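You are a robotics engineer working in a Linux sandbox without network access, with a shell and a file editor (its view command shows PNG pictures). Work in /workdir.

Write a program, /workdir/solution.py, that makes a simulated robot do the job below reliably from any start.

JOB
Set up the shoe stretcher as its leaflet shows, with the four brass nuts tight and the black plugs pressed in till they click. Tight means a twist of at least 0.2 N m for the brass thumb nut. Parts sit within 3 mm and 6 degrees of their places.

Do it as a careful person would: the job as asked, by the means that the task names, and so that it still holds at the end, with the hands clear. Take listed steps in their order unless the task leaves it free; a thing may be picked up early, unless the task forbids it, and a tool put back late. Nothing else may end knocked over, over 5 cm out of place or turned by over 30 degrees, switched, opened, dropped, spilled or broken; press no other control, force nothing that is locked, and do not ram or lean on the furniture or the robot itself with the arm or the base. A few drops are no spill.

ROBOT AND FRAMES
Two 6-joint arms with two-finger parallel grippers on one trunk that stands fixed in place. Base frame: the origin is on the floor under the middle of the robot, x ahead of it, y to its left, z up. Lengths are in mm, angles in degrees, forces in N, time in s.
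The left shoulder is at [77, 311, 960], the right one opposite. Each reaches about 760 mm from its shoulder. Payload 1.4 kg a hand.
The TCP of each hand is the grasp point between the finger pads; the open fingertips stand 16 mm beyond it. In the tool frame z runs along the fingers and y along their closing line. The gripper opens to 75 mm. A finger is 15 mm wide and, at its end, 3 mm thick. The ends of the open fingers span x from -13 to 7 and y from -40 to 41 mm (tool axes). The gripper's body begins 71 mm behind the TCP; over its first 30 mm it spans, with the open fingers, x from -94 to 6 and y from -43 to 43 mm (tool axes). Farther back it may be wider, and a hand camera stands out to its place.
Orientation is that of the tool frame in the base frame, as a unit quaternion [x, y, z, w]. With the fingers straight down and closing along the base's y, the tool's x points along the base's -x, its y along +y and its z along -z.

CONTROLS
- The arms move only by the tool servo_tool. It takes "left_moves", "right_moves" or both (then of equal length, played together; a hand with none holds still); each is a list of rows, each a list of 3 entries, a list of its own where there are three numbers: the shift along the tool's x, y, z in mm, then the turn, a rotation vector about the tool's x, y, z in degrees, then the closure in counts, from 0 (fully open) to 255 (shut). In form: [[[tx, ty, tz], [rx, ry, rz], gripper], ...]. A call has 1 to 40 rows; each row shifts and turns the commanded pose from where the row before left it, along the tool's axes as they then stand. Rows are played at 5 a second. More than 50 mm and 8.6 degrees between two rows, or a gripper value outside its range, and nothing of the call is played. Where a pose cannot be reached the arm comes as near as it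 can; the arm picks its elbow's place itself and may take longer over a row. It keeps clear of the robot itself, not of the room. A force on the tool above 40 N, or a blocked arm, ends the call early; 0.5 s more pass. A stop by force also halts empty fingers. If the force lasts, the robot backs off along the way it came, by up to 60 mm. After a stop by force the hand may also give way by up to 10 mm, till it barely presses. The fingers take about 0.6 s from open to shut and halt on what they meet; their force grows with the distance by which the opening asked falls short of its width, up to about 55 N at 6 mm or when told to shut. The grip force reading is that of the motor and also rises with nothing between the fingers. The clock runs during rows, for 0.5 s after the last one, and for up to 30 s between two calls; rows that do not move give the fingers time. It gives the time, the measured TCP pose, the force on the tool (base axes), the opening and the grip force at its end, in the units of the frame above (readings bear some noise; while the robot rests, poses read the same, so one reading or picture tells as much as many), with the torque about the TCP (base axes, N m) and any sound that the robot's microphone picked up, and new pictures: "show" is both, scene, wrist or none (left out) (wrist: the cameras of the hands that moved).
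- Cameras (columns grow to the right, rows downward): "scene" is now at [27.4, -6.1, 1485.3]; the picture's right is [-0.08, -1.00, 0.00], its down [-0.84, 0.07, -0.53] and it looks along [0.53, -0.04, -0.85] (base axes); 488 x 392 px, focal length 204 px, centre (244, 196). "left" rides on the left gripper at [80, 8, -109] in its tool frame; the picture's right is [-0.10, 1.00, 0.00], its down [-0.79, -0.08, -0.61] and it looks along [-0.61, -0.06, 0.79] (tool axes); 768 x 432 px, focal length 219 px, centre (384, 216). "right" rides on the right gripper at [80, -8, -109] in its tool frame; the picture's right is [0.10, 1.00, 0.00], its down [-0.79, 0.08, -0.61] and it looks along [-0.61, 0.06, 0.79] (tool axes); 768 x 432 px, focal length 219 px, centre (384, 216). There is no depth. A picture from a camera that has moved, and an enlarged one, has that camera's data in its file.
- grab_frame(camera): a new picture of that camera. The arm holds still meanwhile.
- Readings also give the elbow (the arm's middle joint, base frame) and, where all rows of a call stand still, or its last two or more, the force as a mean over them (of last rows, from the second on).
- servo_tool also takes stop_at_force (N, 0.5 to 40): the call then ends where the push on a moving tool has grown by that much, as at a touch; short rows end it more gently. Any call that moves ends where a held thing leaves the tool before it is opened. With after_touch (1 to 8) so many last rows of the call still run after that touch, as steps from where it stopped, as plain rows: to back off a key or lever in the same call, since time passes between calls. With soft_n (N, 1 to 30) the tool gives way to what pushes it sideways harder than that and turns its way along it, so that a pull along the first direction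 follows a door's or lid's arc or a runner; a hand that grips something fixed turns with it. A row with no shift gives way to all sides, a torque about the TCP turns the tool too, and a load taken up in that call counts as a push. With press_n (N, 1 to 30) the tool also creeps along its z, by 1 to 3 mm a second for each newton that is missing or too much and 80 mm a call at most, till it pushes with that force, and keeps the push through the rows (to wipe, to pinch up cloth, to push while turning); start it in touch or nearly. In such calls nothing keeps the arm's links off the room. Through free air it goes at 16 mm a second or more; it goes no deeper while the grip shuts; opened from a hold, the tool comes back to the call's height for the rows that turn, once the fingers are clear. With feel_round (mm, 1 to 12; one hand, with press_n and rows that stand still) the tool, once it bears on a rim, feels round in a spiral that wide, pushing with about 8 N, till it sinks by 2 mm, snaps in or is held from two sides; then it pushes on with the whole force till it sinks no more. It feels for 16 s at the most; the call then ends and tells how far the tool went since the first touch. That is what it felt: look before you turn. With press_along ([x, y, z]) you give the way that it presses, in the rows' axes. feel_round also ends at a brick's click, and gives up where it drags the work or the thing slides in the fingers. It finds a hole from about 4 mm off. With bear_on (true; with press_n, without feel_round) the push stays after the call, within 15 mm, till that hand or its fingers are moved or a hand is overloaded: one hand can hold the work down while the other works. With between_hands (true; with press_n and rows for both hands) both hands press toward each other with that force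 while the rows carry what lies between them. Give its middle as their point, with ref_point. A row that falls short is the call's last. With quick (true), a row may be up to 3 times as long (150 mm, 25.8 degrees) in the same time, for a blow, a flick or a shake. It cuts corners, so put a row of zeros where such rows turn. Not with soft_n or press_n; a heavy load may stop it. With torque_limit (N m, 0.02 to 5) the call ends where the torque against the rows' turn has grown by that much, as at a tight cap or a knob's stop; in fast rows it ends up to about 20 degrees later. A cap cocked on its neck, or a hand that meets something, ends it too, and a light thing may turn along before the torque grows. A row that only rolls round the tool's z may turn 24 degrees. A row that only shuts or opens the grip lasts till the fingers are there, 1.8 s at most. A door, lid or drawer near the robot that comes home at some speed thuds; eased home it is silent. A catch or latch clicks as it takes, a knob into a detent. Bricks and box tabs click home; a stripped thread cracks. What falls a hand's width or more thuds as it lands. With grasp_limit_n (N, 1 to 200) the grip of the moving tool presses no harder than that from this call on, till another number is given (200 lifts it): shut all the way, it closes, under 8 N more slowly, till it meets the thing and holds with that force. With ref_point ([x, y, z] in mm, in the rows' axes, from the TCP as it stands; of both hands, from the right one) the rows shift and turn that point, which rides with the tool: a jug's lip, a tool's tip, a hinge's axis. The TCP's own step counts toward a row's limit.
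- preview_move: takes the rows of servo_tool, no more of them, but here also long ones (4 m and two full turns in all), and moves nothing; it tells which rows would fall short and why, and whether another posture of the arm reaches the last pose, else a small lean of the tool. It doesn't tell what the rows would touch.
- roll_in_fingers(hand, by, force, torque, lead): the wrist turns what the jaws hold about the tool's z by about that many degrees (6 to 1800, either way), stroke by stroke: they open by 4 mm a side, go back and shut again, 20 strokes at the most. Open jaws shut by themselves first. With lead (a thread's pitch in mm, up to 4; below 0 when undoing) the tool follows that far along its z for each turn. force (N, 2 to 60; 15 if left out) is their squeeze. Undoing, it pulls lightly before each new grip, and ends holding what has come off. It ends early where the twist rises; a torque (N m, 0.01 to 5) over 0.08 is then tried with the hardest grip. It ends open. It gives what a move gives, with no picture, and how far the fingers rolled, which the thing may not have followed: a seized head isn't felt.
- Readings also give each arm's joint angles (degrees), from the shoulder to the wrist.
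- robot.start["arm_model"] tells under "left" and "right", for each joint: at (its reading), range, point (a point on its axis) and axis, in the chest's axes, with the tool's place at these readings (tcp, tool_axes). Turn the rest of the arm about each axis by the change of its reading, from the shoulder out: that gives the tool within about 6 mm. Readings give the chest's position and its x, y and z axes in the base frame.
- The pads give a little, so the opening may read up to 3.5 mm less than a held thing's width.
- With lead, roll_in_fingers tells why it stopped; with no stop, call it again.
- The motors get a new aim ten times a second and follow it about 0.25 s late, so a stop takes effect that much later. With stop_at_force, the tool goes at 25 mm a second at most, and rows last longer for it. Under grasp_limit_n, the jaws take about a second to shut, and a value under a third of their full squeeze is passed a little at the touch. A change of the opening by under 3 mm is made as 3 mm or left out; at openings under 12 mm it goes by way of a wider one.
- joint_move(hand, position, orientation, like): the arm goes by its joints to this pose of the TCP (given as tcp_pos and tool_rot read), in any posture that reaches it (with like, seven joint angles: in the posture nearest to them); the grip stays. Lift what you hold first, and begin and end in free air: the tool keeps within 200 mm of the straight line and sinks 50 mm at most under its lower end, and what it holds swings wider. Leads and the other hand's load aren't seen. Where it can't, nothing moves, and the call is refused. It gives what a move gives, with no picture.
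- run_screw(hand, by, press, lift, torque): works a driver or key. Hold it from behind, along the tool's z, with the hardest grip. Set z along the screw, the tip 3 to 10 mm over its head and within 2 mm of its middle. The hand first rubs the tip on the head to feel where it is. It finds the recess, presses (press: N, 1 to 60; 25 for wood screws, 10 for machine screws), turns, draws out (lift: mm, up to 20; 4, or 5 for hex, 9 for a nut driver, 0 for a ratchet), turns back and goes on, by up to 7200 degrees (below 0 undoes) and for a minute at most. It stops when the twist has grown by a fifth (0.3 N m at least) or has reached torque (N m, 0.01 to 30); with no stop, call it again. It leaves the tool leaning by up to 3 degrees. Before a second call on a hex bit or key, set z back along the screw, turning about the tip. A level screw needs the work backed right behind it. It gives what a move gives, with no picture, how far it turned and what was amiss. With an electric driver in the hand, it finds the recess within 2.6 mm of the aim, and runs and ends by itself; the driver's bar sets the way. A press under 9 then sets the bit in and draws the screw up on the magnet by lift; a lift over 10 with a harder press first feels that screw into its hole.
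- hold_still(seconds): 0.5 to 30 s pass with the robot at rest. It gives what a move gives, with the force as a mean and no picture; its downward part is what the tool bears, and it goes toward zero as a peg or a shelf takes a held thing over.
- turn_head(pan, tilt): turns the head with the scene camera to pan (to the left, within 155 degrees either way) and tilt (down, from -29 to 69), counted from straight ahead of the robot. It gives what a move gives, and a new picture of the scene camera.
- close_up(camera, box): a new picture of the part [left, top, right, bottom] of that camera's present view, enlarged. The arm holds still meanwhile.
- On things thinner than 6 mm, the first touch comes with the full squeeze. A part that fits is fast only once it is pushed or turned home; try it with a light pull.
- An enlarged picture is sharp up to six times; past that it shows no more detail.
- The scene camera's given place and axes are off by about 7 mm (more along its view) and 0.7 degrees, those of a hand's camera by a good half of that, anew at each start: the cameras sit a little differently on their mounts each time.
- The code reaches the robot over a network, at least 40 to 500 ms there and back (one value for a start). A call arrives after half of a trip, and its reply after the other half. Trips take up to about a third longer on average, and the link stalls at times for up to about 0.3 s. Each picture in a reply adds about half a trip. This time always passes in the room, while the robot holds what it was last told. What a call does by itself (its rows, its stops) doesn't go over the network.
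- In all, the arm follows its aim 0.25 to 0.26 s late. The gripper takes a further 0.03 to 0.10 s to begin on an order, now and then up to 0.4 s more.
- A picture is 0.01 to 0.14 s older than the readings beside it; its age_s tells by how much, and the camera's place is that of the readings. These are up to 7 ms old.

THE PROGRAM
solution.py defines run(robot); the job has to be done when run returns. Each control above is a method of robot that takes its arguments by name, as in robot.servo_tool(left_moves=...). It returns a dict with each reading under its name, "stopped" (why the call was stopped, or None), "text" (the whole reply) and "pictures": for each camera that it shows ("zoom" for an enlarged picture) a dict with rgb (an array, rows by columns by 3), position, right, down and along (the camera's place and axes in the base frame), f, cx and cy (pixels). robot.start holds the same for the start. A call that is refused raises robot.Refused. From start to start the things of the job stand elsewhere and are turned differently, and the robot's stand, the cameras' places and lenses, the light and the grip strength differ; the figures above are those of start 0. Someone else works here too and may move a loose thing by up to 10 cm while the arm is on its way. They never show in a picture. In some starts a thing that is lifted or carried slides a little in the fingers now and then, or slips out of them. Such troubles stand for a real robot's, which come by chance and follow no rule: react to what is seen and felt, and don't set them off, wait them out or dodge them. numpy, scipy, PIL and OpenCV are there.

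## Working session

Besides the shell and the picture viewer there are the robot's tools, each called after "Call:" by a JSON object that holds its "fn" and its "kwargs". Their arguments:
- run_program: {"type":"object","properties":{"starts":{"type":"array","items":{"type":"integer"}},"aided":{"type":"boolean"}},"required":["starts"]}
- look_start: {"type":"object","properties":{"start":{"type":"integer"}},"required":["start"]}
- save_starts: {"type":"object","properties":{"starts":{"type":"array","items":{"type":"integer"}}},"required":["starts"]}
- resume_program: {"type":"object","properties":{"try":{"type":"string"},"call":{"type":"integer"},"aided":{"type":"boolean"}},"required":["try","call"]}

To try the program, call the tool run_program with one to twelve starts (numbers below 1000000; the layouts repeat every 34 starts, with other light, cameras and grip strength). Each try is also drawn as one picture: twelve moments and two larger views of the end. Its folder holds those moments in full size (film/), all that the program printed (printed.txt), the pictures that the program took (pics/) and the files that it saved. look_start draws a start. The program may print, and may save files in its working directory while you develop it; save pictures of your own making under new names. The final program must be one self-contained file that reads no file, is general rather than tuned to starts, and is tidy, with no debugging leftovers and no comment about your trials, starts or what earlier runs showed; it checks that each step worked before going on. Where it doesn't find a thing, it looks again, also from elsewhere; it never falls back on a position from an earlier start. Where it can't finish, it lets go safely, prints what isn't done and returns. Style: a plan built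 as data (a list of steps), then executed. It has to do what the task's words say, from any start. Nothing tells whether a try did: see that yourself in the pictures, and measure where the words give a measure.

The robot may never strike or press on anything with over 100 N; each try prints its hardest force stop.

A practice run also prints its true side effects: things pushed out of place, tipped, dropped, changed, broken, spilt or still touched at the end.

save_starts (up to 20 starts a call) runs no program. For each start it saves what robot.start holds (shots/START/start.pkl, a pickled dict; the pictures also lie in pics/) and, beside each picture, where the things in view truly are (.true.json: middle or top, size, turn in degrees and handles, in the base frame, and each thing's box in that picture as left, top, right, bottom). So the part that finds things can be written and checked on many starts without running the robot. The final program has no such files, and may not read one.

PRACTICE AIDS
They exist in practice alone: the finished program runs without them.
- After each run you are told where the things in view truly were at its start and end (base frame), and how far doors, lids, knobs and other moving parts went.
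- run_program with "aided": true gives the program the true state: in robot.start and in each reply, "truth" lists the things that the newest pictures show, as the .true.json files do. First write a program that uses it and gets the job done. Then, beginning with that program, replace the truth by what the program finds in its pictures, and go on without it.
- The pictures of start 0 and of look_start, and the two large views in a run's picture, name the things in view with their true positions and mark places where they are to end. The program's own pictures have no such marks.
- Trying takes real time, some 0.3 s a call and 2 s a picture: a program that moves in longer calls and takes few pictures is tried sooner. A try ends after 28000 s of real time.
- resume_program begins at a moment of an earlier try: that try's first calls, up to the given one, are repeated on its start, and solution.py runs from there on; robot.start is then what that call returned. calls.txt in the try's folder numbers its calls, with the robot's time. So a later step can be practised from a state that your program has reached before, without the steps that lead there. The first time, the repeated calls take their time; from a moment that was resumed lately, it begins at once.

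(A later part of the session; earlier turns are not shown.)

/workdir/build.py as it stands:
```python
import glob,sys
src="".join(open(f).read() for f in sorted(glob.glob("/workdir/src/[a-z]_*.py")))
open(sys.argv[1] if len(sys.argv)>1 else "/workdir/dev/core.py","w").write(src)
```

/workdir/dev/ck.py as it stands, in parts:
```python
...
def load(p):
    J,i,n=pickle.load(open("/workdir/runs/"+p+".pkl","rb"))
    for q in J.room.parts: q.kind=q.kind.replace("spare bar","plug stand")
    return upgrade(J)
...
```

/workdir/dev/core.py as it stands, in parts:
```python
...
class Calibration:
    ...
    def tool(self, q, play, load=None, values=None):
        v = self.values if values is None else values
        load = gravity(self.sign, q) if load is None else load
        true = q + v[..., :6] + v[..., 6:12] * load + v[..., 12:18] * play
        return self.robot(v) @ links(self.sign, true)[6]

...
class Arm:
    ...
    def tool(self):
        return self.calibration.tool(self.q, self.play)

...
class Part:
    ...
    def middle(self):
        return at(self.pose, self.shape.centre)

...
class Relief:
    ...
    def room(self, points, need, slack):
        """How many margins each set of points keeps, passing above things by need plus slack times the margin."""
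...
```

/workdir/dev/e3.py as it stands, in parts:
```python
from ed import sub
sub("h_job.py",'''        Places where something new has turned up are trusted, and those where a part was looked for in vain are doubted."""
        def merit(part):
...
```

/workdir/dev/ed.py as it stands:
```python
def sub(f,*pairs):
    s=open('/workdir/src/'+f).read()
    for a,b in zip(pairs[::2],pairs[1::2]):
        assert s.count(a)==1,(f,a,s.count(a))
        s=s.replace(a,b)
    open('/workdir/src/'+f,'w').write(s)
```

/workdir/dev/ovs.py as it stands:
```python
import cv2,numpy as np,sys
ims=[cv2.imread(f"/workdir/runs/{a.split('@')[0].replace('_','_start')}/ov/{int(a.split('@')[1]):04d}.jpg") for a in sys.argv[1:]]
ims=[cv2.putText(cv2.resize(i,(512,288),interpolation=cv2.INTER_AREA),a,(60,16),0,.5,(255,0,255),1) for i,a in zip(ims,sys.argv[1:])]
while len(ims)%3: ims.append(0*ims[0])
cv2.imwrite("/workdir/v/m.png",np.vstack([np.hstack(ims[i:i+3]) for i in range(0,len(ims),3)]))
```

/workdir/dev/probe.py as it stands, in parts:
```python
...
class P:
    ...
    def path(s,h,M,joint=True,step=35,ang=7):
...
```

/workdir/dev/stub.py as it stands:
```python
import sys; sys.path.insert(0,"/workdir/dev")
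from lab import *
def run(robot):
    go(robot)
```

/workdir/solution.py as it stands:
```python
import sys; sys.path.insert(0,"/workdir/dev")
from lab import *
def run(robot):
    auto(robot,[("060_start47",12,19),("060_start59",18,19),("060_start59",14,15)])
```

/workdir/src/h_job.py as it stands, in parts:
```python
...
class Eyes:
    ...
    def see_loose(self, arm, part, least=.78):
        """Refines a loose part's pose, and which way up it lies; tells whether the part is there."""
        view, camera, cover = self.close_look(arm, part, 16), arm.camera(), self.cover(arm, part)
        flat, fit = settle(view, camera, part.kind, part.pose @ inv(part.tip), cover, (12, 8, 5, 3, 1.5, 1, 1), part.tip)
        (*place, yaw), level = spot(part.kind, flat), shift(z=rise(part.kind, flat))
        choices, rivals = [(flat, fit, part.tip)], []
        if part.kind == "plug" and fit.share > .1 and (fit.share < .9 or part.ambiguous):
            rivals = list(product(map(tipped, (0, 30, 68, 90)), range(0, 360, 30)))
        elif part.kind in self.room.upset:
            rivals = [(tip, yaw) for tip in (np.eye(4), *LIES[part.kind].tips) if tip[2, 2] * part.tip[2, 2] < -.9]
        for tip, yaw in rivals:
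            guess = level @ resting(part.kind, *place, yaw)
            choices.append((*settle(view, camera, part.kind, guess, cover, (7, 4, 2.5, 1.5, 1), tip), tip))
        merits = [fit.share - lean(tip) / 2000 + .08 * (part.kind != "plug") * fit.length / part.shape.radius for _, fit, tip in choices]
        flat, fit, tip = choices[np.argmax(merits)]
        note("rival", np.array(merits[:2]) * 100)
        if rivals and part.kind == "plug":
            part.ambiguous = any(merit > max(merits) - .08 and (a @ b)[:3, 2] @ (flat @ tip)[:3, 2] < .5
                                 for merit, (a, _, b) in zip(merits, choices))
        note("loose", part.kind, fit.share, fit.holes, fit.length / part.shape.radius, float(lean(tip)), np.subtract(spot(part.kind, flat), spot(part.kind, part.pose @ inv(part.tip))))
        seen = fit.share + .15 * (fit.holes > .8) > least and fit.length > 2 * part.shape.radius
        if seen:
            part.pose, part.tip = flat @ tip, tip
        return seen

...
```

```bash
cd /workdir; grep -n -E "nut" runs/060_start47/notes.txt | head -20 | cut -c1-150; cat dev/ck.py | head -30; cd dev; python3 - <<'EOF'
from ck import *
for s in (0,3,13,19,20,24,25):
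    J=pickle.load(open(f"/workdir/runs/060_start47/ck/s{s}.pkl","rb"))[0]
    print(s,[(p.middle()[:2].round(),round(float(p.merit),2)) for p in J.room.parts if p.kind=="nut"])
EOF
cd ..; python3 dev/ovs.py 060_47@965 060_47@967 060_47@982
```

```text
682:857 STEP 20 move the nuts that the blocks would shut in True clock 1953 cpu 3
779:961 route nut left 1.06 None True
781:965 loose nut 0.11 0.34 0.78 0.00 [ 1.5 -0.2  0. ]
783:967 loose nut 0.15 0.00 1.10 0.00 [ 5.5  1.6 -0. ]
785:968 TROUBLE slip a nut over the instep post (left stretcher) the nut is not seen where it was
787:979 route nut left 0.66 None True
789:982 loose nut 1.00 1.00 7.38 0.00 [2.5 0.4 0. ]
790:982 route nut left 0.75 None True
797:993 held nut 1.00 1.00 [ 0.8  0.3  0.8 -0.3  0.7 -0.3]
798:993 held nut 1.00 1.00 [ 0.7  0.3  0.9 -0.3  0.7 -0.2]
801:996 held nut 1.00 1.00 [-0.1 -0.   0.1  0.2  0.1 -0. ]
802:996 held nut 1.00 1.00 [-0.1  0.   0.1  0.4  0.   0.1]
806:1004 fitted nut 1.00 1.00 110.56 [0.4 0.3 3.  0.  0.2 0. ]
807:1004 STEP 25 slip a nut over the instep post (left stretcher) True clock 2297 cpu 10
847:1076 fitted nut 1.00 1.00 111.26 [ 0.7 -0.2  2.6  0.   0.3  0. ]
848:1076 STEP 26 tighten the instep nut (left stretcher) True clock 2580 cpu 1
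850:1076 route nut right 0.66 None True
852:1080 loose nut 1.00 1.00 7.36 0.00 [ 2.1  0.7 -0. ]
853:1080 route nut right 0.66 None True
858:1087 held nut 1.00 1.00 [ 0.8 -0.5  0.6  0.2  0.3  0.6]
from lab import *
import lab,sys
K.note=print
def load(p):
    J,i,n=pickle.load(open("/workdir/runs/"+p+".pkl","rb"))
    for q in J.room.parts: q.kind=q.kind.replace("spare bar","plug stand")
    return upgrade(J)
def near(J,x,y): return min(J.room.parts,key=lambda p:np.linalg.norm(at(inv(J.room.robot),p.middle())[:2]-(x,y)))
def relmap(J,p,f="/workdir/v/m.png",r=220):
    room=J.room; rel=room.relief()
    H=np.clip((rel.heights/10+17)*4,0,255).astype(np.uint8); im=cv2.applyColorMap(H,cv2.COLORMAP_TURBO)
    T=cv2.resize(np.uint8(room.table),None,fx=2,fy=2,interpolation=0); im[(T==0)&(H==0)]=128
    c=(p.middle()[:2]-AREA[0]).astype(int); im=cv2.copyMakeBorder(im,r,r,r,r,0)[c[0]:c[0]+2*r,c[1]:c[1]+2*r].copy(); cv2.circle(im,(r,r),30,(255,255,255))
    return im[::-1,::-1]
0 [(array([ 51., 422.]), 1.9), (array([-179.,  394.]), 1.89), (array([-161., -375.]), 1.89), (array([-167.,   56.]), 1.86)]
3 [(array([ 51., 422.]), 1.9), (array([-179.,  394.]), 1.89), (array([-161., -375.]), 1.89), (array([-167.,   56.]), 1.86)]
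13 [(array([ 51., 422.]), 1.9), (array([-179.,  394.]), 1.89), (array([-161., -375.]), 1.89), (array([-167.,   56.]), 1.86)]
19 [(array([ 51., 422.]), 1.9), (array([-179.,  394.]), 1.89), (array([-161., -375.]), 1.89), (array([-167.,   56.]), 1.86)]
20 [(array([ 51., 422.]), 1.9), (array([-179.,  394.]), 1.89), (array([-161., -375.]), 1.89), (array([-167.,   56.]), 1.86)]
24 [(array([ 51., 422.]), 1.9), (array([-179.,  394.]), 1.89), (array([-161., -375.]), 1.89), (array([-167.,   56.]), 1.86)]
25 [(array([ 51., 422.]), 1.9), (array([-179.,  394.]), 1.89), (array([-161., -375.]), 1.89), (array([-8., 66.]), 1.87)]
```

View /workdir/v/m.png

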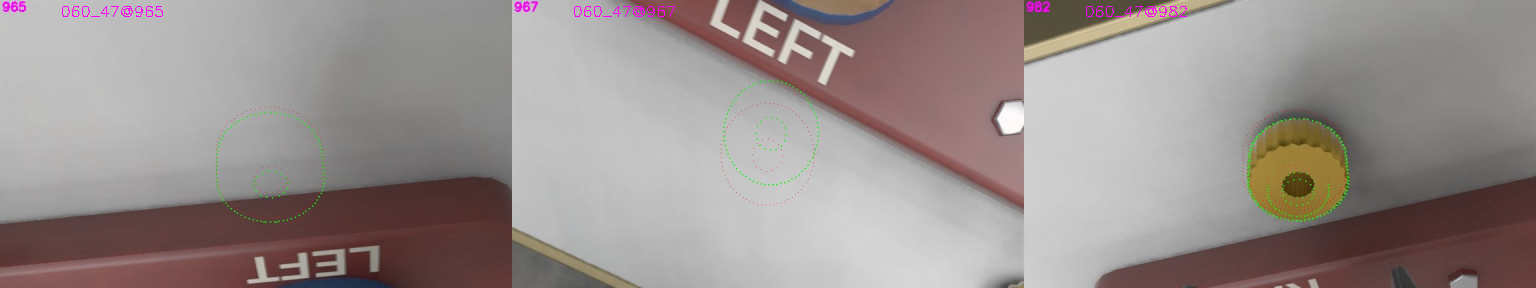

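```bash
cd /workdir/dev; python3 - <<'EOF'
from ck import *
J=pickle.load(open(f"/workdir/runs/060_start47/ck/s24.pkl","rb"))[0]
L={r["n"]:r for r in pickle.load(open("/workdir/runs/060_start47/log.pkl","rb"))}
print(J.arms[0].calibration.tool(L[989]["q"]["left"],np.zeros(6))[:3,3])
EOF
grep -E "loose .* 0\.[0-3][0-9] [01]\.[0-9][0-9] [0-9]|round" ../runs/060_start47/notes.txt | cut -c1-150; ls ../runs/060_start47/pics | sed -n '/96[0-9]/p'; cat ../runs/060_start47/printed.txt | head -20
```

```text
[-180.2  -37.4    1.6]
718 loose plug 0.00 0.00 0.00 0.00 [0. 0. 0.]
720 loose plug 0.02 0.02 0.09 0.00 [-1.  -2.4 -0.3]
721 round [(1.59, 0, array([29. ,  5.7,  0. ]))]
741 loose plug 0.00 0.00 0.00 30.00 [0. 0. 0.]
743 loose plug 0.00 0.00 0.00 30.00 [0. 0. 0.]
744 round [(1.5, 0, array([71. ,  3.2, -1.8]))]
756 round [(1.39, 0, array([-1.2,  3.6, -1.8]))]
765 round [(1.48, 0, array([-1.1, -2.3,  0. ]))]
965 loose nut 0.11 0.34 0.78 0.00 [ 1.5 -0.2  0. ]
967 loose nut 0.15 0.00 1.10 0.00 [ 5.5  1.6 -0. ]
968 round []
965_zoom.json
965_zoom.png
967_right.json
967_right.png
968_zoom.json
968_zoom.png
press the inner plug till it clicks (left stretcher): the plug did not click
press the inner plug till it clicks (left stretcher): the plug did not click
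press the inner plug till it clicks (left stretcher): stopped in row 4 (left hand): the force on the tool passed its limit at 40 N (the readings are from after the stop); the commanded pose is now the measured one
press the inner plug till it clicks (left stretcher): the plug did not click
press the inner plug till it clicks (right stretcher): the plug did not click
press the inner plug till it clicks (right stretcher): stopped in row 4 (right hand): the force on the tool passed its limit at 40 N (the readings are from after the stop); the commanded pose is now the measured one
press the inner plug till it clicks (right stretcher): the plug did not click
slip a nut over the instep post (left stretcher): the nut is not seen where it was
DONE
```

```bash
cd /workdir; cat > /tmp/e4.py <<'EOF'
import sys; sys.path.insert(0,"/workdir/dev")
from ed import sub
sub("h_job.py","(fit.share < .9 or part.ambiguous)","(fit.share < .8 or part.ambiguous)")
EOF
python3 /tmp/e4.py; python3 build.py; cp dev/stub.py solution.py; df -h /workdir | tail -1; du -sh runs
```

```text
/dev/vda        252G   25G   57G  30% /
23G	runs
```

Call:
{"fn": "run_program", "kwargs": {"starts": [34,35,36,37,38,39,40,41,42,43,44,45]}}

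```text
start 34: the program ran to its end; ended at 2822 s after 1036 calls; force stops 0; side effects: none; picture: runs/062_start34/film.png
truly, at the start (base frame, mm): left outer toe half middle [616.0, 264.0, 753.0], turned -90.0 degrees; left inner toe half middle [627.0, 164.0, 753.0], turned -91.0 degrees; spreader wedge middle [702.0, 347.0, 753.0], turned 163.0 degrees; instep block middle [586.0, 365.0, 750.0], turned -16.0 degrees; heel riser middle [483.0, 220.0, 746.0], turned -94.0 degrees; heel block middle [347.0, 375.0, 757.0], turned 3.0 degrees; right outer toe half middle [690.0, -279.0, 753.0], turned -88.0 degrees; right inner toe half middle [621.0, -177.0, 753.0], turned -96.0 degrees; spreader wedge middle [481.0, -284.0, 753.0], turned 18.0 degrees; instep block middle [553.0, -285.0, 750.0], turned 8.0 degrees; heel riser middle [387.0, -185.0, 746.0], turned 106.0 degrees; heel block middle [401.0, -303.0, 757.0], turned -90.0 degrees; pressure plug middle [331.0, 269.0, 749.0], turned 94.0 degrees; pressure plug middle [514.0, 396.0, 749.0], turned 61.0 degrees; brass thumb nut middle [460.0, 119.0, 747.0], turned 109.0 degrees; brass thumb nut middle [342.0, 6.0, 747.0], turned 72.0 degrees
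truly, at the end (base frame, mm): left outer toe half middle [577.0, 71.0, 771.0], turned -90.0 degrees; left inner toe half middle [581.0, 23.0, 771.0], turned -90.0 degrees; spreader wedge middle [526.0, -85.0, 771.0], turned -90.0 degrees; instep block middle [530.0, 46.0, 794.0], turned -91.0 degrees; heel riser middle [426.0, 46.0, 764.0], turned -90.0 degrees; heel block middle [427.0, 47.0, 787.0], turned -91.0 degrees; right outer toe half middle [578.0, -110.0, 771.0], turned -90.0 degrees; right inner toe half middle [580.0, -62.0, 771.0], turned -90.0 degrees; spreader wedge middle [525.0, 46.0, 771.0], turned -90.0 degrees; instep block middle [530.0, -86.0, 794.0], turned -91.0 degrees; heel riser middle [425.0, -86.0, 764.0], turned -91.0 degrees; heel block middle [426.0, -85.0, 787.0], turned -91.0 degrees; pressure plug middle [580.0, 75.0, 786.0], turned 139.0 degrees; pressure plug middle [580.0, -114.0, 786.0], turned 109.0 degrees; brass thumb nut middle [416.0, -86.0, 811.0], turned 124.0 degrees; brass thumb nut middle [516.0, 46.0, 811.0], turned 0.0 degrees
fit the heel riser (right stretcher): stopped in row 6 (right hand): the held thing left the tool; the commanded pose is now the measured one
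slip a nut over the instep post (right stretcher): stopped in row 6 (right hand): the held thing left the tool; the commanded pose is now the measured one
DONE

start 35: the program ran to its end; ended at 1115 s after 559 calls; force stops 0; side effects: none; picture: runs/062_start35/film.png
truly, at the start (base frame, mm): left outer toe half middle [598.0, 266.0, 753.0], turned -98.0 degrees; left inner toe half middle [592.0, 187.0, 753.0], turned -83.0 degrees; spreader wedge middle [474.0, 276.0, 753.0], turned 43.0 degrees; instep block middle [355.0, 452.0, 750.0], turned -5.0 degrees; heel riser middle [335.0, -16.0, 746.0], turned 180.0 degrees; heel block middle [357.0, 216.0, 757.0], turned -16.0 degrees; right outer toe half middle [515.0, -236.0, 753.0], turned -83.0 degrees; right inner toe half middle [601.0, -128.0, 753.0], turned -100.0 degrees; spreader wedge middle [761.0, -218.0, 753.0], turned 83.0 degrees; instep block middle [733.0, -294.0, 750.0], turned 24.0 degrees; heel riser middle [454.0, -134.0, 746.0], turned -161.0 degrees; heel block middle [572.0, -362.0, 757.0], turned -3.0 degrees; pressure plug middle [342.0, 149.0, 749.0], turned 177.0 degrees; pressure plug middle [687.0, 360.0, 749.0], turned 82.0 degrees; brass thumb nut middle [387.0, 304.0, 747.0], turned -24.0 degrees; brass thumb nut middle [469.0, 169.0, 747.0], turned 61.0 degrees
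truly, at the end (base frame, mm): left outer toe half middle [577.0, 121.0, 771.0], turned -89.0 degrees; left inner toe half middle [581.0, 72.0, 771.0], turned -90.0 degrees; spreader wedge middle [525.0, 96.0, 771.0], turned -90.0 degrees; instep block middle [355.0, 452.0, 750.0], turned -5.0 degrees; heel riser middle [427.0, -37.0, 764.0], turned -90.0 degrees; heel block middle [357.0, 216.0, 757.0], turned -16.0 degrees; right outer toe half middle [578.0, -60.0, 771.0], turned -90.0 degrees; right inner toe half middle [581.0, -12.0, 771.0], turned -90.0 degrees; spreader wedge middle [526.0, -37.0, 771.0], turned -90.0 degrees; instep block middle [738.0, -348.0, 750.0], turned 11.0 degrees; heel riser middle [426.0, 96.0, 764.0], turned -90.0 degrees; heel block middle [572.0, -362.0, 757.0], turned -3.0 degrees; pressure plug middle [588.0, 69.0, 786.0], turned -38.0 degrees; pressure plug middle [580.0, 125.0, 786.0], turned 163.0 degrees; brass thumb nut middle [387.0, 304.0, 747.0], turned -24.0 degrees; brass thumb nut middle [469.0, 169.0, 747.0], turned 61.0 degrees
fit the spreader wedge (right stretcher): the wedge was missed
fit the spreader wedge (right stretcher): stopped in row 9 (right hand): the held thing left the tool; the commanded pose is now the measured one
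stand a plug in the outer toe half (right stretcher): no way to grip the plug was found
stand a plug in the outer toe half (right stretcher): no way to grip the plug was found
stand a plug in the outer toe half (right stretcher): no way to grip the plug was found
stand a plug in the outer toe half (right stretcher): no way to grip the plug was found
stand a plug in the outer toe half (right stretcher): no way to grip the plug was found
stand a plug in the outer toe half (right stretcher): no way to grip the plug was found
stand a plug in the outer toe half (right stretcher): no way to grip the plug was found
stand a plug in the outer toe half (right stretcher): no way to grip the plug was found
stand a plug in the outer toe half (right stretcher): no way to grip the plug was found
stand a plug in the outer toe half (right stretcher): no way to grip the plug was found
stand a plug in the outer toe half (right stretcher): no way to grip the plug was found
stand a plug in the outer toe half (right stretcher): no way to grip the plug was found
FAILED 18 stand a plug in the outer toe half (right stretcher)

start 36: the program ran to its end; ended at 2396 s after 962 calls; force stops 0; side effects: none; picture: runs/062_start36/film.png
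truly, at the start (base frame, mm): left outer toe half middle [535.0, 233.0, 753.0], turned -89.0 degrees; left inner toe half middle [582.0, 159.0, 753.0], turned -97.0 degrees; spreader wedge middle [302.0, 270.0, 753.0], turned -174.0 degrees; instep block middle [533.0, 378.0, 750.0], turned 14.0 degrees; heel riser middle [308.0, 161.0, 746.0], turned -106.0 degrees; heel block middle [244.0, 420.0, 757.0], turned 8.0 degrees; right outer toe half middle [524.0, -296.0, 753.0], turned -73.0 degrees; right inner toe half middle [495.0, -177.0, 753.0], turned -82.0 degrees; spreader wedge middle [297.0, -423.0, 753.0], turned 78.0 degrees; instep block middle [581.0, -391.0, 750.0], turned 91.0 degrees; heel riser middle [315.0, -189.0, 746.0], turned 83.0 degrees; heel block middle [322.0, -299.0, 757.0], turned 15.0 degrees; pressure plug middle [675.0, 273.0, 749.0], turned 25.0 degrees; pressure plug middle [478.0, 301.0, 749.0], turned 37.0 degrees; brass thumb nut middle [254.0, -30.0, 747.0], turned 27.0 degrees; brass thumb nut middle [463.0, 361.0, 747.0], turned 55.0 degrees
truly, at the end (base frame, mm): left outer toe half middle [478.0, 71.0, 771.0], turned -90.0 degrees; left inner toe half middle [480.0, 23.0, 771.0], turned -90.0 degrees; spreader wedge middle [426.0, -86.0, 771.0], turned -91.0 degrees; instep block middle [431.0, 46.0, 794.0], turned -93.0 degrees; heel riser middle [326.0, 47.0, 764.0], turned -90.0 degrees; heel block middle [326.0, -86.0, 787.0], turned -91.0 degrees; right outer toe half middle [478.0, -110.0, 771.0], turned -90.0 degrees; right inner toe half middle [481.0, -62.0, 771.0], turned -90.0 degrees; spreader wedge middle [425.0, 46.0, 771.0], turned -89.0 degrees; instep block middle [431.0, -86.0, 794.0], turned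 -92.0 degrees; heel riser middle [325.0, -86.0, 764.0], turned -91.0 degrees; heel block middle [326.0, 46.0, 787.0], turned -91.0 degrees; pressure plug middle [481.0, -114.0, 786.0], turned -99.0 degrees; pressure plug middle [487.0, 20.0, 786.0], turned 138.0 degrees; brass thumb nut middle [316.0, -86.0, 811.0], turned -112.0 degrees; brass thumb nut middle [416.0, 46.0, 811.0], turned -57.0 degrees
DONE

start 37: the program ran to its end; ended at 2483 s after 904 calls; force stops 0; side effects: none; picture: runs/062_start37/film.png
truly, at the start (base frame, mm): left outer toe half middle [462.0, 230.0, 753.0], turned -97.0 degrees; left inner toe half middle [440.0, 148.0, 753.0], turned -87.0 degrees; spreader wedge middle [201.0, 284.0, 753.0], turned -59.0 degrees; instep block middle [393.0, 369.0, 750.0], turned -4.0 degrees; heel riser middle [201.0, 176.0, 746.0], turned -145.0 degrees; heel block middle [310.0, 243.0, 757.0], turned 59.0 degrees; right outer toe half middle [443.0, -274.0, 753.0], turned -92.0 degrees; right inner toe half middle [448.0, -208.0, 753.0], turned -90.0 degrees; spreader wedge middle [194.0, -368.0, 753.0], turned -72.0 degrees; instep block middle [403.0, -389.0, 750.0], turned -74.0 degrees; heel riser middle [267.0, -192.0, 746.0], turned 31.0 degrees; heel block middle [245.0, -292.0, 757.0], turned -92.0 degrees; pressure plug middle [279.0, 400.0, 749.0], turned 119.0 degrees; pressure plug middle [591.0, 429.0, 749.0], turned 96.0 degrees; brass thumb nut middle [199.0, -68.0, 747.0], turned 143.0 degrees; brass thumb nut middle [499.0, 298.0, 747.0], turned -44.0 degrees
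truly, at the end (base frame, mm): left outer toe half middle [428.0, 71.0, 771.0], turned -90.0 degrees; left inner toe half middle [431.0, 22.0, 771.0], turned -90.0 degrees; spreader wedge middle [376.0, 46.0, 771.0], turned -89.0 degrees; instep block middle [380.0, 46.0, 794.0], turned -93.0 degrees; heel riser middle [276.0, -86.0, 764.0], turned -90.0 degrees; heel block middle [277.0, -86.0, 787.0], turned -90.0 degrees; right outer toe half middle [428.0, -111.0, 771.0], turned -90.0 degrees; right inner toe half middle [431.0, -62.0, 771.0], turned -90.0 degrees; spreader wedge middle [375.0, -86.0, 771.0], turned -90.0 degrees; instep block middle [380.0, -86.0, 794.0], turned -91.0 degrees; heel riser middle [277.0, 46.0, 764.0], turned -90.0 degrees; heel block middle [276.0, 46.0, 787.0], turned -90.0 degrees; pressure plug middle [431.0, 75.0, 786.0], turned 96.0 degrees; pressure plug middle [430.0, -115.0, 786.0], turned -141.0 degrees; brass thumb nut middle [366.0, -86.0, 811.0], turned -143.0 degrees; brass thumb nut middle [366.0, 46.0, 811.0], turned 129.0 degrees
DONE

start 38: the program ran to its end; ended at 2612 s after 933 calls; force stops 0; side effects: none; picture: runs/062_start38/film.png
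truly, at the start (base frame, mm): left outer toe half middle [540.0, 377.0, 753.0], turned -79.0 degrees; left inner toe half middle [574.0, 236.0, 753.0], turned -80.0 degrees; spreader wedge middle [658.0, 438.0, 753.0], turned -55.0 degrees; instep block middle [288.0, 376.0, 750.0], turned -128.0 degrees; heel riser middle [384.0, 252.0, 746.0], turned 169.0 degrees; heel block middle [406.0, 367.0, 757.0], turned -98.0 degrees; right outer toe half middle [544.0, -184.0, 753.0], turned -90.0 degrees; right inner toe half middle [580.0, -120.0, 753.0], turned -88.0 degrees; spreader wedge middle [589.0, -272.0, 753.0], turned 10.0 degrees; instep block middle [740.0, -284.0, 750.0], turned 160.0 degrees; heel riser middle [431.0, -96.0, 746.0], turned -102.0 degrees; heel block middle [407.0, -201.0, 757.0], turned -80.0 degrees; pressure plug middle [589.0, 459.0, 749.0], turned -144.0 degrees; pressure plug middle [604.0, 514.0, 749.0], turned 6.0 degrees; brass thumb nut middle [453.0, 505.0, 747.0], turned 147.0 degrees; brass thumb nut middle [327.0, 507.0, 747.0], turned 128.0 degrees
truly, at the end (base frame, mm): left outer toe half middle [528.0, 171.0, 771.0], turned -90.0 degrees; left inner toe half middle [530.0, 122.0, 771.0], turned -90.0 degrees; spreader wedge middle [475.0, 147.0, 771.0], turned -90.0 degrees; instep block middle [480.0, 146.0, 794.0], turned -90.0 degrees; heel riser middle [375.0, 146.0, 764.0], turned -90.0 degrees; heel block middle [376.0, 147.0, 787.0], turned -90.0 degrees; right outer toe half middle [528.0, -10.0, 771.0], turned -90.0 degrees; right inner toe half middle [530.0, 38.0, 771.0], turned -90.0 degrees; spreader wedge middle [476.0, 14.0, 771.0], turned -90.0 degrees; instep block middle [479.0, 14.0, 794.0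], turned -91.0 degrees; heel riser middle [376.0, 14.0, 764.0], turned -90.0 degrees; heel block middle [376.0, 14.0, 787.0], turned -90.0 degrees; pressure plug middle [531.0, 175.0, 786.0], turned 140.0 degrees; pressure plug middle [531.0, -14.0, 786.0], turned -155.0 degrees; brass thumb nut middle [366.0, 146.0, 811.0], turned -105.0 degrees; brass thumb nut middle [366.0, 14.0, 811.0], turned 27.0 degrees
DONE

start 39: the program ran to its end; ended at 2244 s after 874 calls; force stops 0; side effects: none; picture: runs/062_start39/film.png
truly, at the start (base frame, mm): left outer toe half middle [547.0, 230.0, 753.0], turned -87.0 degrees; left inner toe half middle [535.0, 135.0, 753.0], turned -88.0 degrees; spreader wedge middle [562.0, 357.0, 753.0], turned -97.0 degrees; instep block middle [653.0, 340.0, 750.0], turned -170.0 degrees; heel riser middle [398.0, 145.0, 746.0], turned -72.0 degrees; heel block middle [374.0, 252.0, 757.0], turned -3.0 degrees; right outer toe half middle [543.0, -325.0, 753.0], turned -86.0 degrees; right inner toe half middle [553.0, -215.0, 753.0], turned -97.0 degrees; spreader wedge middle [705.0, -258.0, 753.0], turned -61.0 degrees; instep block middle [684.0, -388.0, 750.0], turned 39.0 degrees; heel riser middle [413.0, -203.0, 746.0], turned -85.0 degrees; heel block middle [340.0, -290.0, 757.0], turned -98.0 degrees; pressure plug middle [292.0, 293.0, 749.0], turned 108.0 degrees; pressure plug middle [571.0, 299.0, 749.0], turned -149.0 degrees; brass thumb nut middle [296.0, 153.0, 747.0], turned 109.0 degrees; brass thumb nut middle [311.0, 349.0, 747.0], turned 111.0 degrees
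truly, at the end (base frame, mm): left outer toe half middle [528.0, 71.0, 771.0], turned -90.0 degrees; left inner toe half middle [530.0, 22.0, 771.0], turned -90.0 degrees; spreader wedge middle [476.0, 47.0, 771.0], turned -90.0 degrees; instep block middle [479.0, 46.0, 794.0], turned -90.0 degrees; heel riser middle [376.0, -86.0, 764.0], turned -90.0 degrees; heel block middle [376.0, 46.0, 787.0], turned -90.0 degrees; right outer toe half middle [528.0, -110.0, 771.0], turned -90.0 degrees; right inner toe half middle [531.0, -63.0, 771.0], turned -90.0 degrees; spreader wedge middle [476.0, -86.0, 771.0], turned -90.0 degrees; instep block middle [481.0, -86.0, 794.0], turned -90.0 degrees; heel riser middle [376.0, 46.0, 764.0], turned -90.0 degrees; heel block middle [376.0, -86.0, 787.0], turned -90.0 degrees; brass thumb nut middle [466.0, 46.0, 811.0], turned -132.0 degrees; brass thumb nut middle [366.0, 46.0, 811.0], turned -20.0 degrees; pressure plug middle [539.0, -60.0, 786.0], turned -96.0 degrees; pressure plug middle [531.0, -114.0, 786.0], turned -139.0 degrees
DONE

start 40: the program ran to its end; ended at 2650 s after 1014 calls; force stops 0; side effects: none; picture: runs/062_start40/film.png
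truly, at the start (base frame, mm): left outer toe half middle [509.0, 317.0, 753.0], turned -98.0 degrees; left inner toe half middle [529.0, 210.0, 753.0], turned -108.0 degrees; spreader wedge middle [704.0, 261.0, 753.0], turned 46.0 degrees; instep block middle [583.0, 425.0, 750.0], turned 147.0 degrees; heel riser middle [348.0, 219.0, 746.0], turned -108.0 degrees; heel block middle [352.0, 311.0, 757.0], turned -106.0 degrees; right outer toe half middle [483.0, -227.0, 753.0], turned -91.0 degrees; right inner toe half middle [492.0, -128.0, 753.0], turned -95.0 degrees; spreader wedge middle [261.0, -129.0, 753.0], turned 32.0 degrees; instep block middle [574.0, -346.0, 750.0], turned -139.0 degrees; heel riser middle [353.0, -138.0, 746.0], turned -77.0 degrees; heel block middle [347.0, -233.0, 757.0], turned -92.0 degrees; pressure plug middle [263.0, 423.0, 749.0], turned -1.0 degrees; pressure plug middle [264.0, 108.0, 749.0], turned 120.0 degrees; brass thumb nut middle [262.0, 167.0, 747.0], turned 129.0 degrees; brass thumb nut middle [260.0, 51.0, 747.0], turned -170.0 degrees
truly, at the end (base frame, mm): left outer toe half middle [478.0, 121.0, 771.0], turned -90.0 degrees; left inner toe half middle [480.0, 73.0, 771.0], turned -90.0 degrees; spreader wedge middle [425.0, -36.0, 771.0], turned -91.0 degrees; instep block middle [430.0, -36.0, 794.0], turned -91.0 degrees; heel riser middle [326.0, 96.0, 764.0], turned -90.0 degrees; heel block middle [327.0, 96.0, 787.0], turned -90.0 degrees; right outer toe half middle [478.0, -61.0, 771.0], turned -90.0 degrees; right inner toe half middle [481.0, -13.0, 771.0], turned -90.0 degrees; spreader wedge middle [426.0, 96.0, 771.0], turned -91.0 degrees; instep block middle [431.0, 96.0, 794.0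], turned -93.0 degrees; heel riser middle [327.0, -36.0, 764.0], turned -90.0 degrees; heel block middle [327.0, -36.0, 787.0], turned -90.0 degrees; pressure plug middle [487.0, 70.0, 786.0], turned 116.0 degrees; pressure plug middle [480.0, -65.0, 786.0], turned 64.0 degrees; brass thumb nut middle [416.0, 96.0, 811.0], turned -86.0 degrees; brass thumb nut middle [316.0, -36.0, 811.0], turned 12.0 degrees
fit the spreader wedge (right stretcher): the wedge was missed
fit the spreader wedge (right stretcher): the wedge was missed
stand a plug in the outer toe half (right stretcher): the plug is not seen where it was
DONE

start 41: the program ran to its end; ended at 3039 s after 1076 calls; force stops 0; side effects: cedar was pushed out of place; picture: runs/062_start41/film.png
truly, at the start (base frame, mm): left outer toe half middle [448.0, 246.0, 753.0], turned -103.0 degrees; left inner toe half middle [442.0, 140.0, 753.0], turned -94.0 degrees; spreader wedge middle [373.0, 400.0, 753.0], turned -6.0 degrees; instep block middle [484.0, 376.0, 750.0], turned -162.0 degrees; heel riser middle [286.0, 141.0, 746.0], turned -97.0 degrees; heel block middle [194.0, 226.0, 757.0], turned 2.0 degrees; right outer toe half middle [446.0, -263.0, 753.0], turned -99.0 degrees; right inner toe half middle [444.0, -177.0, 753.0], turned -82.0 degrees; spreader wedge middle [606.0, -311.0, 753.0], turned -27.0 degrees; instep block middle [512.0, -376.0, 750.0], turned -83.0 degrees; heel riser middle [295.0, -188.0, 746.0], turned -91.0 degrees; heel block middle [311.0, -308.0, 757.0], turned -84.0 degrees; pressure plug middle [608.0, 346.0, 749.0], turned 42.0 degrees; pressure plug middle [245.0, 397.0, 749.0], turned -87.0 degrees; brass thumb nut middle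 [196.0, -115.0, 747.0], turned 177.0 degrees; brass thumb nut middle [189.0, 151.0, 747.0], turned 21.0 degrees
truly, at the end (base frame, mm): left outer toe half middle [427.0, 71.0, 771.0], turned -90.0 degrees; left inner toe half middle [431.0, 22.0, 771.0], turned -90.0 degrees; instep block middle [380.0, -86.0, 794.0], turned -91.0 degrees; heel riser middle [275.0, -86.0, 764.0], turned -91.0 degrees; heel block middle [276.0, -86.0, 787.0], turned -91.0 degrees; right outer toe half middle [427.0, -111.0, 771.0], turned -90.0 degrees; right inner toe half middle [430.0, -62.0, 771.0], turned -90.0 degrees; spreader wedge middle [376.0, -86.0, 771.0], turned -91.0 degrees; instep block middle [380.0, 46.0, 794.0], turned -90.0 degrees; heel riser middle [276.0, 46.0, 764.0], turned -90.0 degrees; heel block middle [275.0, 46.0, 787.0], turned -90.0 degrees; pressure plug middle [430.0, -115.0, 786.0], turned -161.0 degrees; brass thumb nut middle [366.0, -86.0, 811.0], turned -55.0 degrees; brass thumb nut middle [266.0, -86.0, 811.0], turned 55.0 degrees; brass thumb nut middle [266.0, 46.0, 811.0], turned -9.0 degrees; brass thumb nut middle [366.0, 46.0, 811.0], turned 91.0 degrees
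slip a nut over the heel post (left stretcher): there is no place to lay the nut
laying down the nut: there is no place to lay the nut
laying down the nut: there is no place to lay the nut
laying down the nut: there is no place to lay the nut
slip a nut over the heel post (left stretcher): the nut is not seen where it was
laying down the nut: there is no place to lay the nut
laying down the nut: there is no place to lay the nut
laying down the nut: there is no place to lay the nut
DONE

start 42: the program ran to its end; ended at 2823 s after 1152 calls; force stops 0; side effects: none; picture: runs/062_start42/film.png
truly, at the start (base frame, mm): left outer toe half middle [577.0, 221.0, 753.0], turned -77.0 degrees; left inner toe half middle [630.0, 120.0, 753.0], turned -97.0 degrees; spreader wedge middle [407.0, 204.0, 753.0], turned 96.0 degrees; instep block middle [640.0, 322.0, 750.0], turned 166.0 degrees; heel riser middle [479.0, 106.0, 746.0], turned 141.0 degrees; heel block middle [340.0, 101.0, 757.0], turned -157.0 degrees; right outer toe half middle [597.0, -358.0, 753.0], turned -80.0 degrees; right inner toe half middle [598.0, -258.0, 753.0], turned -90.0 degrees; spreader wedge middle [465.0, -230.0, 753.0], turned -32.0 degrees; instep block middle [747.0, -438.0, 750.0], turned 56.0 degrees; heel riser middle [347.0, -449.0, 746.0], turned 179.0 degrees; heel block middle [437.0, -330.0, 757.0], turned -66.0 degrees; pressure plug middle [336.0, 16.0, 749.0], turned -135.0 degrees; brass thumb nut middle [346.0, -30.0, 747.0], turned 155.0 degrees; brass thumb nut middle [342.0, 334.0, 747.0], turned -118.0 degrees; pressure plug middle [337.0, -292.0, 749.0], turned 102.0 degrees
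truly, at the end (base frame, mm): left outer toe half middle [578.0, 20.0, 771.0], turned -90.0 degrees; left inner toe half middle [581.0, -27.0, 771.0], turned -90.0 degrees; spreader wedge middle [526.0, -135.0, 771.0], turned -90.0 degrees; instep block middle [529.0, -3.0, 794.0], turned -90.0 degrees; heel riser middle [426.0, -4.0, 764.0], turned -90.0 degrees; heel block middle [426.0, -5.0, 787.0], turned -90.0 degrees; right outer toe half middle [578.0, -162.0, 771.0], turned -90.0 degrees; right inner toe half middle [581.0, -112.0, 771.0], turned -90.0 degrees; spreader wedge middle [525.0, -3.0, 771.0], turned -90.0 degrees; instep block middle [531.0, -136.0, 794.0], turned -93.0 degrees; heel riser middle [426.0, -136.0, 764.0], turned -90.0 degrees; heel block middle [426.0, -136.0, 787.0], turned -90.0 degrees; pressure plug middle [588.0, -29.0, 786.0], turned 92.0 degrees; pressure plug middle [581.0, -166.0, 786.0], turned -167.0 degrees; brass thumb nut middle [516.0, -4.0, 811.0], turned 164.0 degrees; brass thumb nut middle [416.0, -136.0, 811.0], turned -166.0 degrees
fit the outer toe half (left stretcher): the left outer toe was missed
DONE

start 43: the program ran to its end; ended at 2362 s after 944 calls; force stops 0; side effects: none; picture: runs/062_start43/film.png
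truly, at the start (base frame, mm): left outer toe half middle [596.0, 252.0, 753.0], turned -81.0 degrees; left inner toe half middle [597.0, 145.0, 753.0], turned -71.0 degrees; spreader wedge middle [400.0, 386.0, 753.0], turned 103.0 degrees; instep block middle [617.0, 367.0, 750.0], turned 159.0 degrees; heel riser middle [417.0, 166.0, 746.0], turned -109.0 degrees; heel block middle [449.0, 259.0, 757.0], turned -96.0 degrees; right outer toe half middle [578.0, -296.0, 753.0], turned -95.0 degrees; right inner toe half middle [616.0, -189.0, 753.0], turned -100.0 degrees; spreader wedge middle [638.0, -404.0, 753.0], turned 8.0 degrees; instep block middle [725.0, -371.0, 750.0], turned -39.0 degrees; heel riser middle [447.0, -199.0, 746.0], turned -111.0 degrees; heel block middle [445.0, -305.0, 757.0], turned -97.0 degrees; pressure plug middle [352.0, 254.0, 749.0], turned 151.0 degrees; pressure plug middle [495.0, 384.0, 749.0], turned 2.0 degrees; brass thumb nut middle [537.0, 320.0, 747.0], turned 58.0 degrees; brass thumb nut middle [334.0, 87.0, 747.0], turned 128.0 degrees
truly, at the end (base frame, mm): left outer toe half middle [578.0, 71.0, 771.0], turned -90.0 degrees; left inner toe half middle [581.0, 22.0, 771.0], turned -90.0 degrees; spreader wedge middle [525.0, 47.0, 771.0], turned -90.0 degrees; instep block middle [529.0, 46.0, 794.0], turned -90.0 degrees; heel riser middle [426.0, 46.0, 764.0], turned -90.0 degrees; heel block middle [426.0, 46.0, 787.0], turned -91.0 degrees; right outer toe half middle [577.0, -110.0, 771.0], turned -90.0 degrees; right inner toe half middle [581.0, -63.0, 771.0], turned -90.0 degrees; spreader wedge middle [526.0, -86.0, 771.0], turned -90.0 degrees; instep block middle [529.0, -86.0, 794.0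], turned -87.0 degrees; heel riser middle [427.0, -85.0, 764.0], turned -91.0 degrees; heel block middle [427.0, -86.0, 787.0], turned -92.0 degrees; pressure plug middle [581.0, 75.0, 786.0], turned 138.0 degrees; pressure plug middle [579.0, -114.0, 786.0], turned -56.0 degrees; brass thumb nut middle [416.0, -86.0, 811.0], turned -10.0 degrees; brass thumb nut middle [516.0, 46.0, 811.0], turned 124.0 degrees
DONE

start 44: the program ran to its end; ended at 2731 s after 941 calls; force stops 0; side effects: none; picture: runs/062_start44/film.png
truly, at the start (base frame, mm): left outer toe half middle [535.0, 318.0, 753.0], turned -73.0 degrees; left inner toe half middle [555.0, 231.0, 753.0], turned -90.0 degrees; spreader wedge middle [694.0, 300.0, 753.0], turned 11.0 degrees; instep block middle [725.0, 441.0, 750.0], turned -95.0 degrees; heel riser middle [394.0, 265.0, 746.0], turned 101.0 degrees; heel block middle [396.0, 365.0, 757.0], turned -94.0 degrees; right outer toe half middle [542.0, -181.0, 753.0], turned -86.0 degrees; right inner toe half middle [555.0, -107.0, 753.0], turned -88.0 degrees; spreader wedge middle [293.0, -262.0, 753.0], turned -84.0 degrees; instep block middle [596.0, -275.0, 750.0], turned 101.0 degrees; heel riser middle [415.0, -129.0, 746.0], turned -172.0 degrees; heel block middle [317.0, -189.0, 757.0], turned -114.0 degrees; pressure plug middle [563.0, 398.0, 749.0], turned -157.0 degrees; pressure plug middle [377.0, 478.0, 749.0], turned 179.0 degrees; brass thumb nut middle [307.0, 554.0, 747.0], turned 128.0 degrees; brass thumb nut middle [324.0, 336.0, 747.0], turned -168.0 degrees
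truly, at the end (base frame, mm): left outer toe half middle [528.0, 171.0, 771.0], turned -90.0 degrees; left inner toe half middle [531.0, 122.0, 771.0], turned -90.0 degrees; spreader wedge middle [476.0, 146.0, 771.0], turned -90.0 degrees; instep block middle [480.0, 146.0, 794.0], turned -90.0 degrees; heel riser middle [376.0, 14.0, 764.0], turned -90.0 degrees; heel block middle [377.0, 146.0, 787.0], turned -90.0 degrees; right outer toe half middle [528.0, -10.0, 771.0], turned -90.0 degrees; right inner toe half middle [531.0, 38.0, 771.0], turned -90.0 degrees; spreader wedge middle [476.0, 14.0, 771.0], turned -90.0 degrees; instep block middle [480.0, 14.0, 794.0], turned -90.0 degrees; heel riser middle [377.0, 146.0, 764.0], turned -89.0 degrees; heel block middle [377.0, 14.0, 787.0], turned -90.0 degrees; brass thumb nut middle [366.0, 14.0, 811.0], turned 13.0 degrees; brass thumb nut middle [366.0, 146.0, 811.0], turned -83.0 degrees; pressure plug middle [531.0, -14.0, 786.0], turned -161.0 degrees; pressure plug middle [538.0, 41.0, 786.0], turned -116.0 degrees
DONE

start 45: the program ran to its end; ended at 2726 s after 919 calls; force stops 0; side effects: none; picture: runs/062_start45/film.png
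truly, at the start (base frame, mm): left outer toe half middle [556.0, 181.0, 753.0], turned -77.0 degrees; left inner toe half middle [561.0, 84.0, 753.0], turned -87.0 degrees; spreader wedge middle [324.0, 328.0, 753.0], turned 88.0 degrees; instep block middle [606.0, 342.0, 750.0], turned 10.0 degrees; heel riser middle [415.0, 157.0, 746.0], turned -89.0 degrees; heel block middle [323.0, 93.0, 757.0], turned 79.0 degrees; right outer toe half middle [539.0, -325.0, 753.0], turned -91.0 degrees; right inner toe half middle [559.0, -219.0, 753.0], turned -93.0 degrees; spreader wedge middle [271.0, -405.0, 753.0], turned 139.0 degrees; instep block middle [568.0, -412.0, 750.0], turned -101.0 degrees; heel riser middle [379.0, -231.0, 746.0], turned -103.0 degrees; heel block middle [406.0, -343.0, 757.0], turned -76.0 degrees; pressure plug middle [549.0, 273.0, 749.0], turned 147.0 degrees; pressure plug middle [466.0, 254.0, 749.0], turned -30.0 degrees; brass thumb nut middle [286.0, -66.0, 747.0], turned -177.0 degrees; brass thumb nut middle [309.0, 204.0, 747.0], turned 1.0 degrees
truly, at the end (base frame, mm): left outer toe half middle [527.0, 21.0, 771.0], turned -90.0 degrees; left inner toe half middle [530.0, -27.0, 771.0], turned -90.0 degrees; spreader wedge middle [475.0, -4.0, 771.0], turned -89.0 degrees; instep block middle [479.0, -136.0, 794.0], turned -90.0 degrees; heel riser middle [376.0, -4.0, 764.0], turned -91.0 degrees; heel block middle [376.0, -135.0, 787.0], turned -91.0 degrees; right outer toe half middle [528.0, -161.0, 771.0], turned -90.0 degrees; right inner toe half middle [531.0, -112.0, 771.0], turned -90.0 degrees; spreader wedge middle [476.0, -136.0, 771.0], turned -90.0 degrees; instep block middle [481.0, -4.0, 794.0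], turned -91.0 degrees; heel riser middle [376.0, -135.0, 764.0], turned -90.0 degrees; heel block middle [377.0, -4.0, 787.0], turned -92.0 degrees; pressure plug middle [530.0, 25.0, 786.0], turned 143.0 degrees; pressure plug middle [537.0, -29.0, 786.0], turned 116.0 degrees; brass thumb nut middle [466.0, -4.0, 811.0], turned 33.0 degrees; brass thumb nut middle [366.0, -4.0, 811.0], turned 115.0 degrees
fit the heel block (left stretcher): stopped in row 6 (right hand): the held thing left the tool; the commanded pose is now the measured one
DONE
```

```bash
cd /workdir; show(){ echo "== $1"; awk -v a=$2 -v b=$3 '$1>=a && $1<=b' runs/$1/notes.txt | grep -v " rival" | cut -c1-190; }; grep -E "STEP (19|20|2[1-9]|3)|TROUBLE" runs/062_start41/notes.txt | cut -c1-140; n=$(grep "STEP 28" runs/062_start41/notes.txt | cut -d' ' -f1); show 062_start41 $n $((n+110))
```

```text
49 STEP 3 look for hidden parts True clock 123 cpu 1
495 STEP 19 press the outer plug till it clicks (right stretcher) True clock 1117 cpu 0
549 STEP 20 move the nuts that the blocks would shut in True clock 1283 cpu 12
588 STEP 21 fit the instep block (left stretcher) True clock 1371 cpu 2
635 STEP 22 fit the instep block (right stretcher) True clock 1502 cpu 5
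665 STEP 23 fit the heel block (left stretcher) True clock 1558 cpu 1
703 STEP 24 fit the heel block (right stretcher) True clock 1670 cpu 6
729 STEP 25 slip a nut over the instep post (left stretcher) True clock 1722 cpu 4
783 STEP 26 tighten the instep nut (left stretcher) True clock 1970 cpu 1
808 STEP 27 slip a nut over the instep post (right stretcher) True clock 2030 cpu 4
864 STEP 28 tighten the instep nut (right stretcher) True clock 2280 cpu 1
877 TROUBLE slip a nut over the heel post (left stretcher) there is no place to lay the nut
885 TROUBLE slip a nut over the heel post (left stretcher) the nut is not seen where it was
930 STEP 29 slip a nut over the heel post (left stretcher) True clock 2443 cpu 14
986 STEP 30 tighten the heel nut (left stretcher) True clock 2691 cpu 1
1019 STEP 31 slip a nut over the heel post (right stretcher) True clock 2770 cpu 4
1075 STEP 32 tighten the heel nut (right stretcher) True clock 3029 cpu 1
== 062_start41
864 fitted nut 0.99 0.94 111.70 [-0.4  0.2  0.4 -0.3 -0.5 -0. ]
864 STEP 28 tighten the instep nut (right stretcher) True clock 2280 cpu 1
864 CHECKPOINT s28
864 route nut left 0.75 None True
868 loose nut 0.00 0.00 0.00 0.00 [0. 0. 0.]
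870 loose nut 1.00 1.00 7.47 0.00 [-0.2  1.  -0. ]
870 route nut left 0.75 None True
872 sink [-1.6  1.1 -1. ] [0. 0. 0.]
873 sink [-1.   0.5  0.7] [-0.9  0.6 -0.5]
874 touched 26.20
875 gripped 25.50 27.00
877 held nut 0.00 0.00 [ 0. -0. -0.  0.  0.  0.]
877 held nut 0.00 0.00 [ 0. -0. -0.  0.  0.  0.]
877 held nut 0.00 0.00 [ 0. -0. -0.  0.  0.  0.]
877 set down inf inf [  96. -276.    0.]
877 TROUBLE slip a nut over the heel post (left stretcher) there is no place to lay the nut
877 set down inf inf [  96. -276.    0.]
877 set down inf inf [  96. -276.    0.]
877 set down inf inf [  96. -276.    0.]
877 route nut right 0.40 None True
881 loose nut 0.00 0.00 0.00 0.00 [0. 0. 0.]
884 loose nut 0.00 0.00 0.00 0.00 [ 1.1  0.1 -0. ]
885 round []
885 TROUBLE slip a nut over the heel post (left stretcher) the nut is not seen where it was
885 set down inf inf [  96. -276.    0.]
885 set down inf inf [  96. -276.    0.]
885 set down inf inf [  96. -276.    0.]
897 newcomers [ 32.6 537. ] [ 98.5 511.5] lost [-183.5  169.6]
899 route nut left 0.40 None True
900    + {'heard': 'thud'}
903 loose nut 1.00 1.00 7.61 0.00 [1.2 2.6 0. ]
903 route nut left 0.40 None True
905 sink [ 2.4 -1.3 -1.3] [0. 0. 0.]
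906 sink [ 0.5  1.4 -0.4] [-1.3 -0.8 -0.7]
908 sink [-1.  -2.6 -1.3] [-1.  -1.2 -0.8]
910 sink [-0.8 -1.5 -0.3] [-1.5 -0.5 -1.2]
911 touched 26.00
912 gripped 25.30 27.00
914 held nut 1.00 1.00 [ 2.4  0.1  0.8 -0.1 -0.1 -0.1]
914 held nut 1.00 1.00 [ 2.4  0.1  0.8 -0.2 -0.1 -0.1]
914 held nut 1.00 1.00 [ 2.7 -0.5  0.4  0.5  0.  -7.6]
914 fit cost 0.20
916 plate 0.80 0.47 481.25 [ 0.7  0.2 -0.1 -0.  -0.1 -0.2]
917 held nut 1.00 1.00 [ 0.  -0.  -0.  -0.2 -0.1 -0.1]
917 held nut 1.00 1.00 [ 0.  -0.   0.  -0.2 -0.1 -0.1]
917 held nut 1.00 1.00 [-0.3 -0.3  0.4  0.3 -0.3 -3.3]
919 peck [-1.8  1.7 -1. ] [0. 0.] [0. 0. 0.] [-0.4  0.3 -0.2] [ 0.1 -0.1  8.2]
921 peck [ 0.9 -0.4 -2.6] [0. 0.] [-1.   0.9  0. ] [-0.1  0.  -0. ] [-0.7 -0.8  5.1]
923 peck [-1.3  1.7 -1. ] [-0.5  0. ] [-0.7  0.8  0. ] [-0.2  0.2 -0.1] [0.2 0.9 8.2]
925 peck [-1.6  2.2 -1. ] [-0.5  0. ] [-1.1  1.3  0. ] [-0.4  0.5  0.2] [-0.5  0.1  7.9]
927 peck [ 0.9 -1.3 -7.2] [-0.5  0. ] [-1.6  2.   0. ] [-0.1  0.   0.2] [ 0.1 -0.1  2.1]
930 fitted nut 0.97 0.93 109.01 [ 0.2 -0.4  0.5  0.3  0.4  0. ]
930 STEP 29 slip a nut over the heel post (left stretcher) True clock 2443 cpu 14
930 CHECKPOINT s29
930 strokes left 32 180.00
933 plate 0.91 1.00 472.43 [-0.3  0.9 -0.4 -0.1 -0.   0. ]
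934 sink [-0.4  2.1 -3.2] [0. 0. 0.]
936 sink [-0.2  1.1  1. ] [-1.1  0.4 -1.8]
938 stroke None 0.09 25.50
940 back [-1.8  0.9  0.5] [-1.5  0.5 -1.4]
942 stroke None 0.11 25.70
944 back [-0.4 -1.3 -0.4] [-2.1  0.7 -1.3]
946 stroke None 0.11 26.00
948 back [-0.1  0.1  0.4] [-2.2  0.4 -1.4]
950 stroke None 0.12 25.70
952 back [-0.4 -0.7  1.5] [-2.2  0.4 -1.3]
954 stroke None 0.09 25.30
956 back [-1.   0.8 -0. ] [-2.3  0.2 -0.8]
958 stroke None 0.09 25.70
960 back [ 0.7  0.1 -0.1] [-2.6  0.4 -0.8]
962 stroke None 0.07 26.00
964 back [0.1 0.6 0.6] [-2.4  0.5 -0.9]
966 stroke None 0.12 25.30
968 back [-0.4 -0.2  0.5] [-2.4  0.6 -0.7]
970 stroke None 0.10 25.30
972 back [-1.3  0.6  0.2] [-2.5  0.6 -0.6]
974    ! servo_tool stopped in row 16 (left hand): the torque grew by the amount asked; the commanded pose is now the measured one
```

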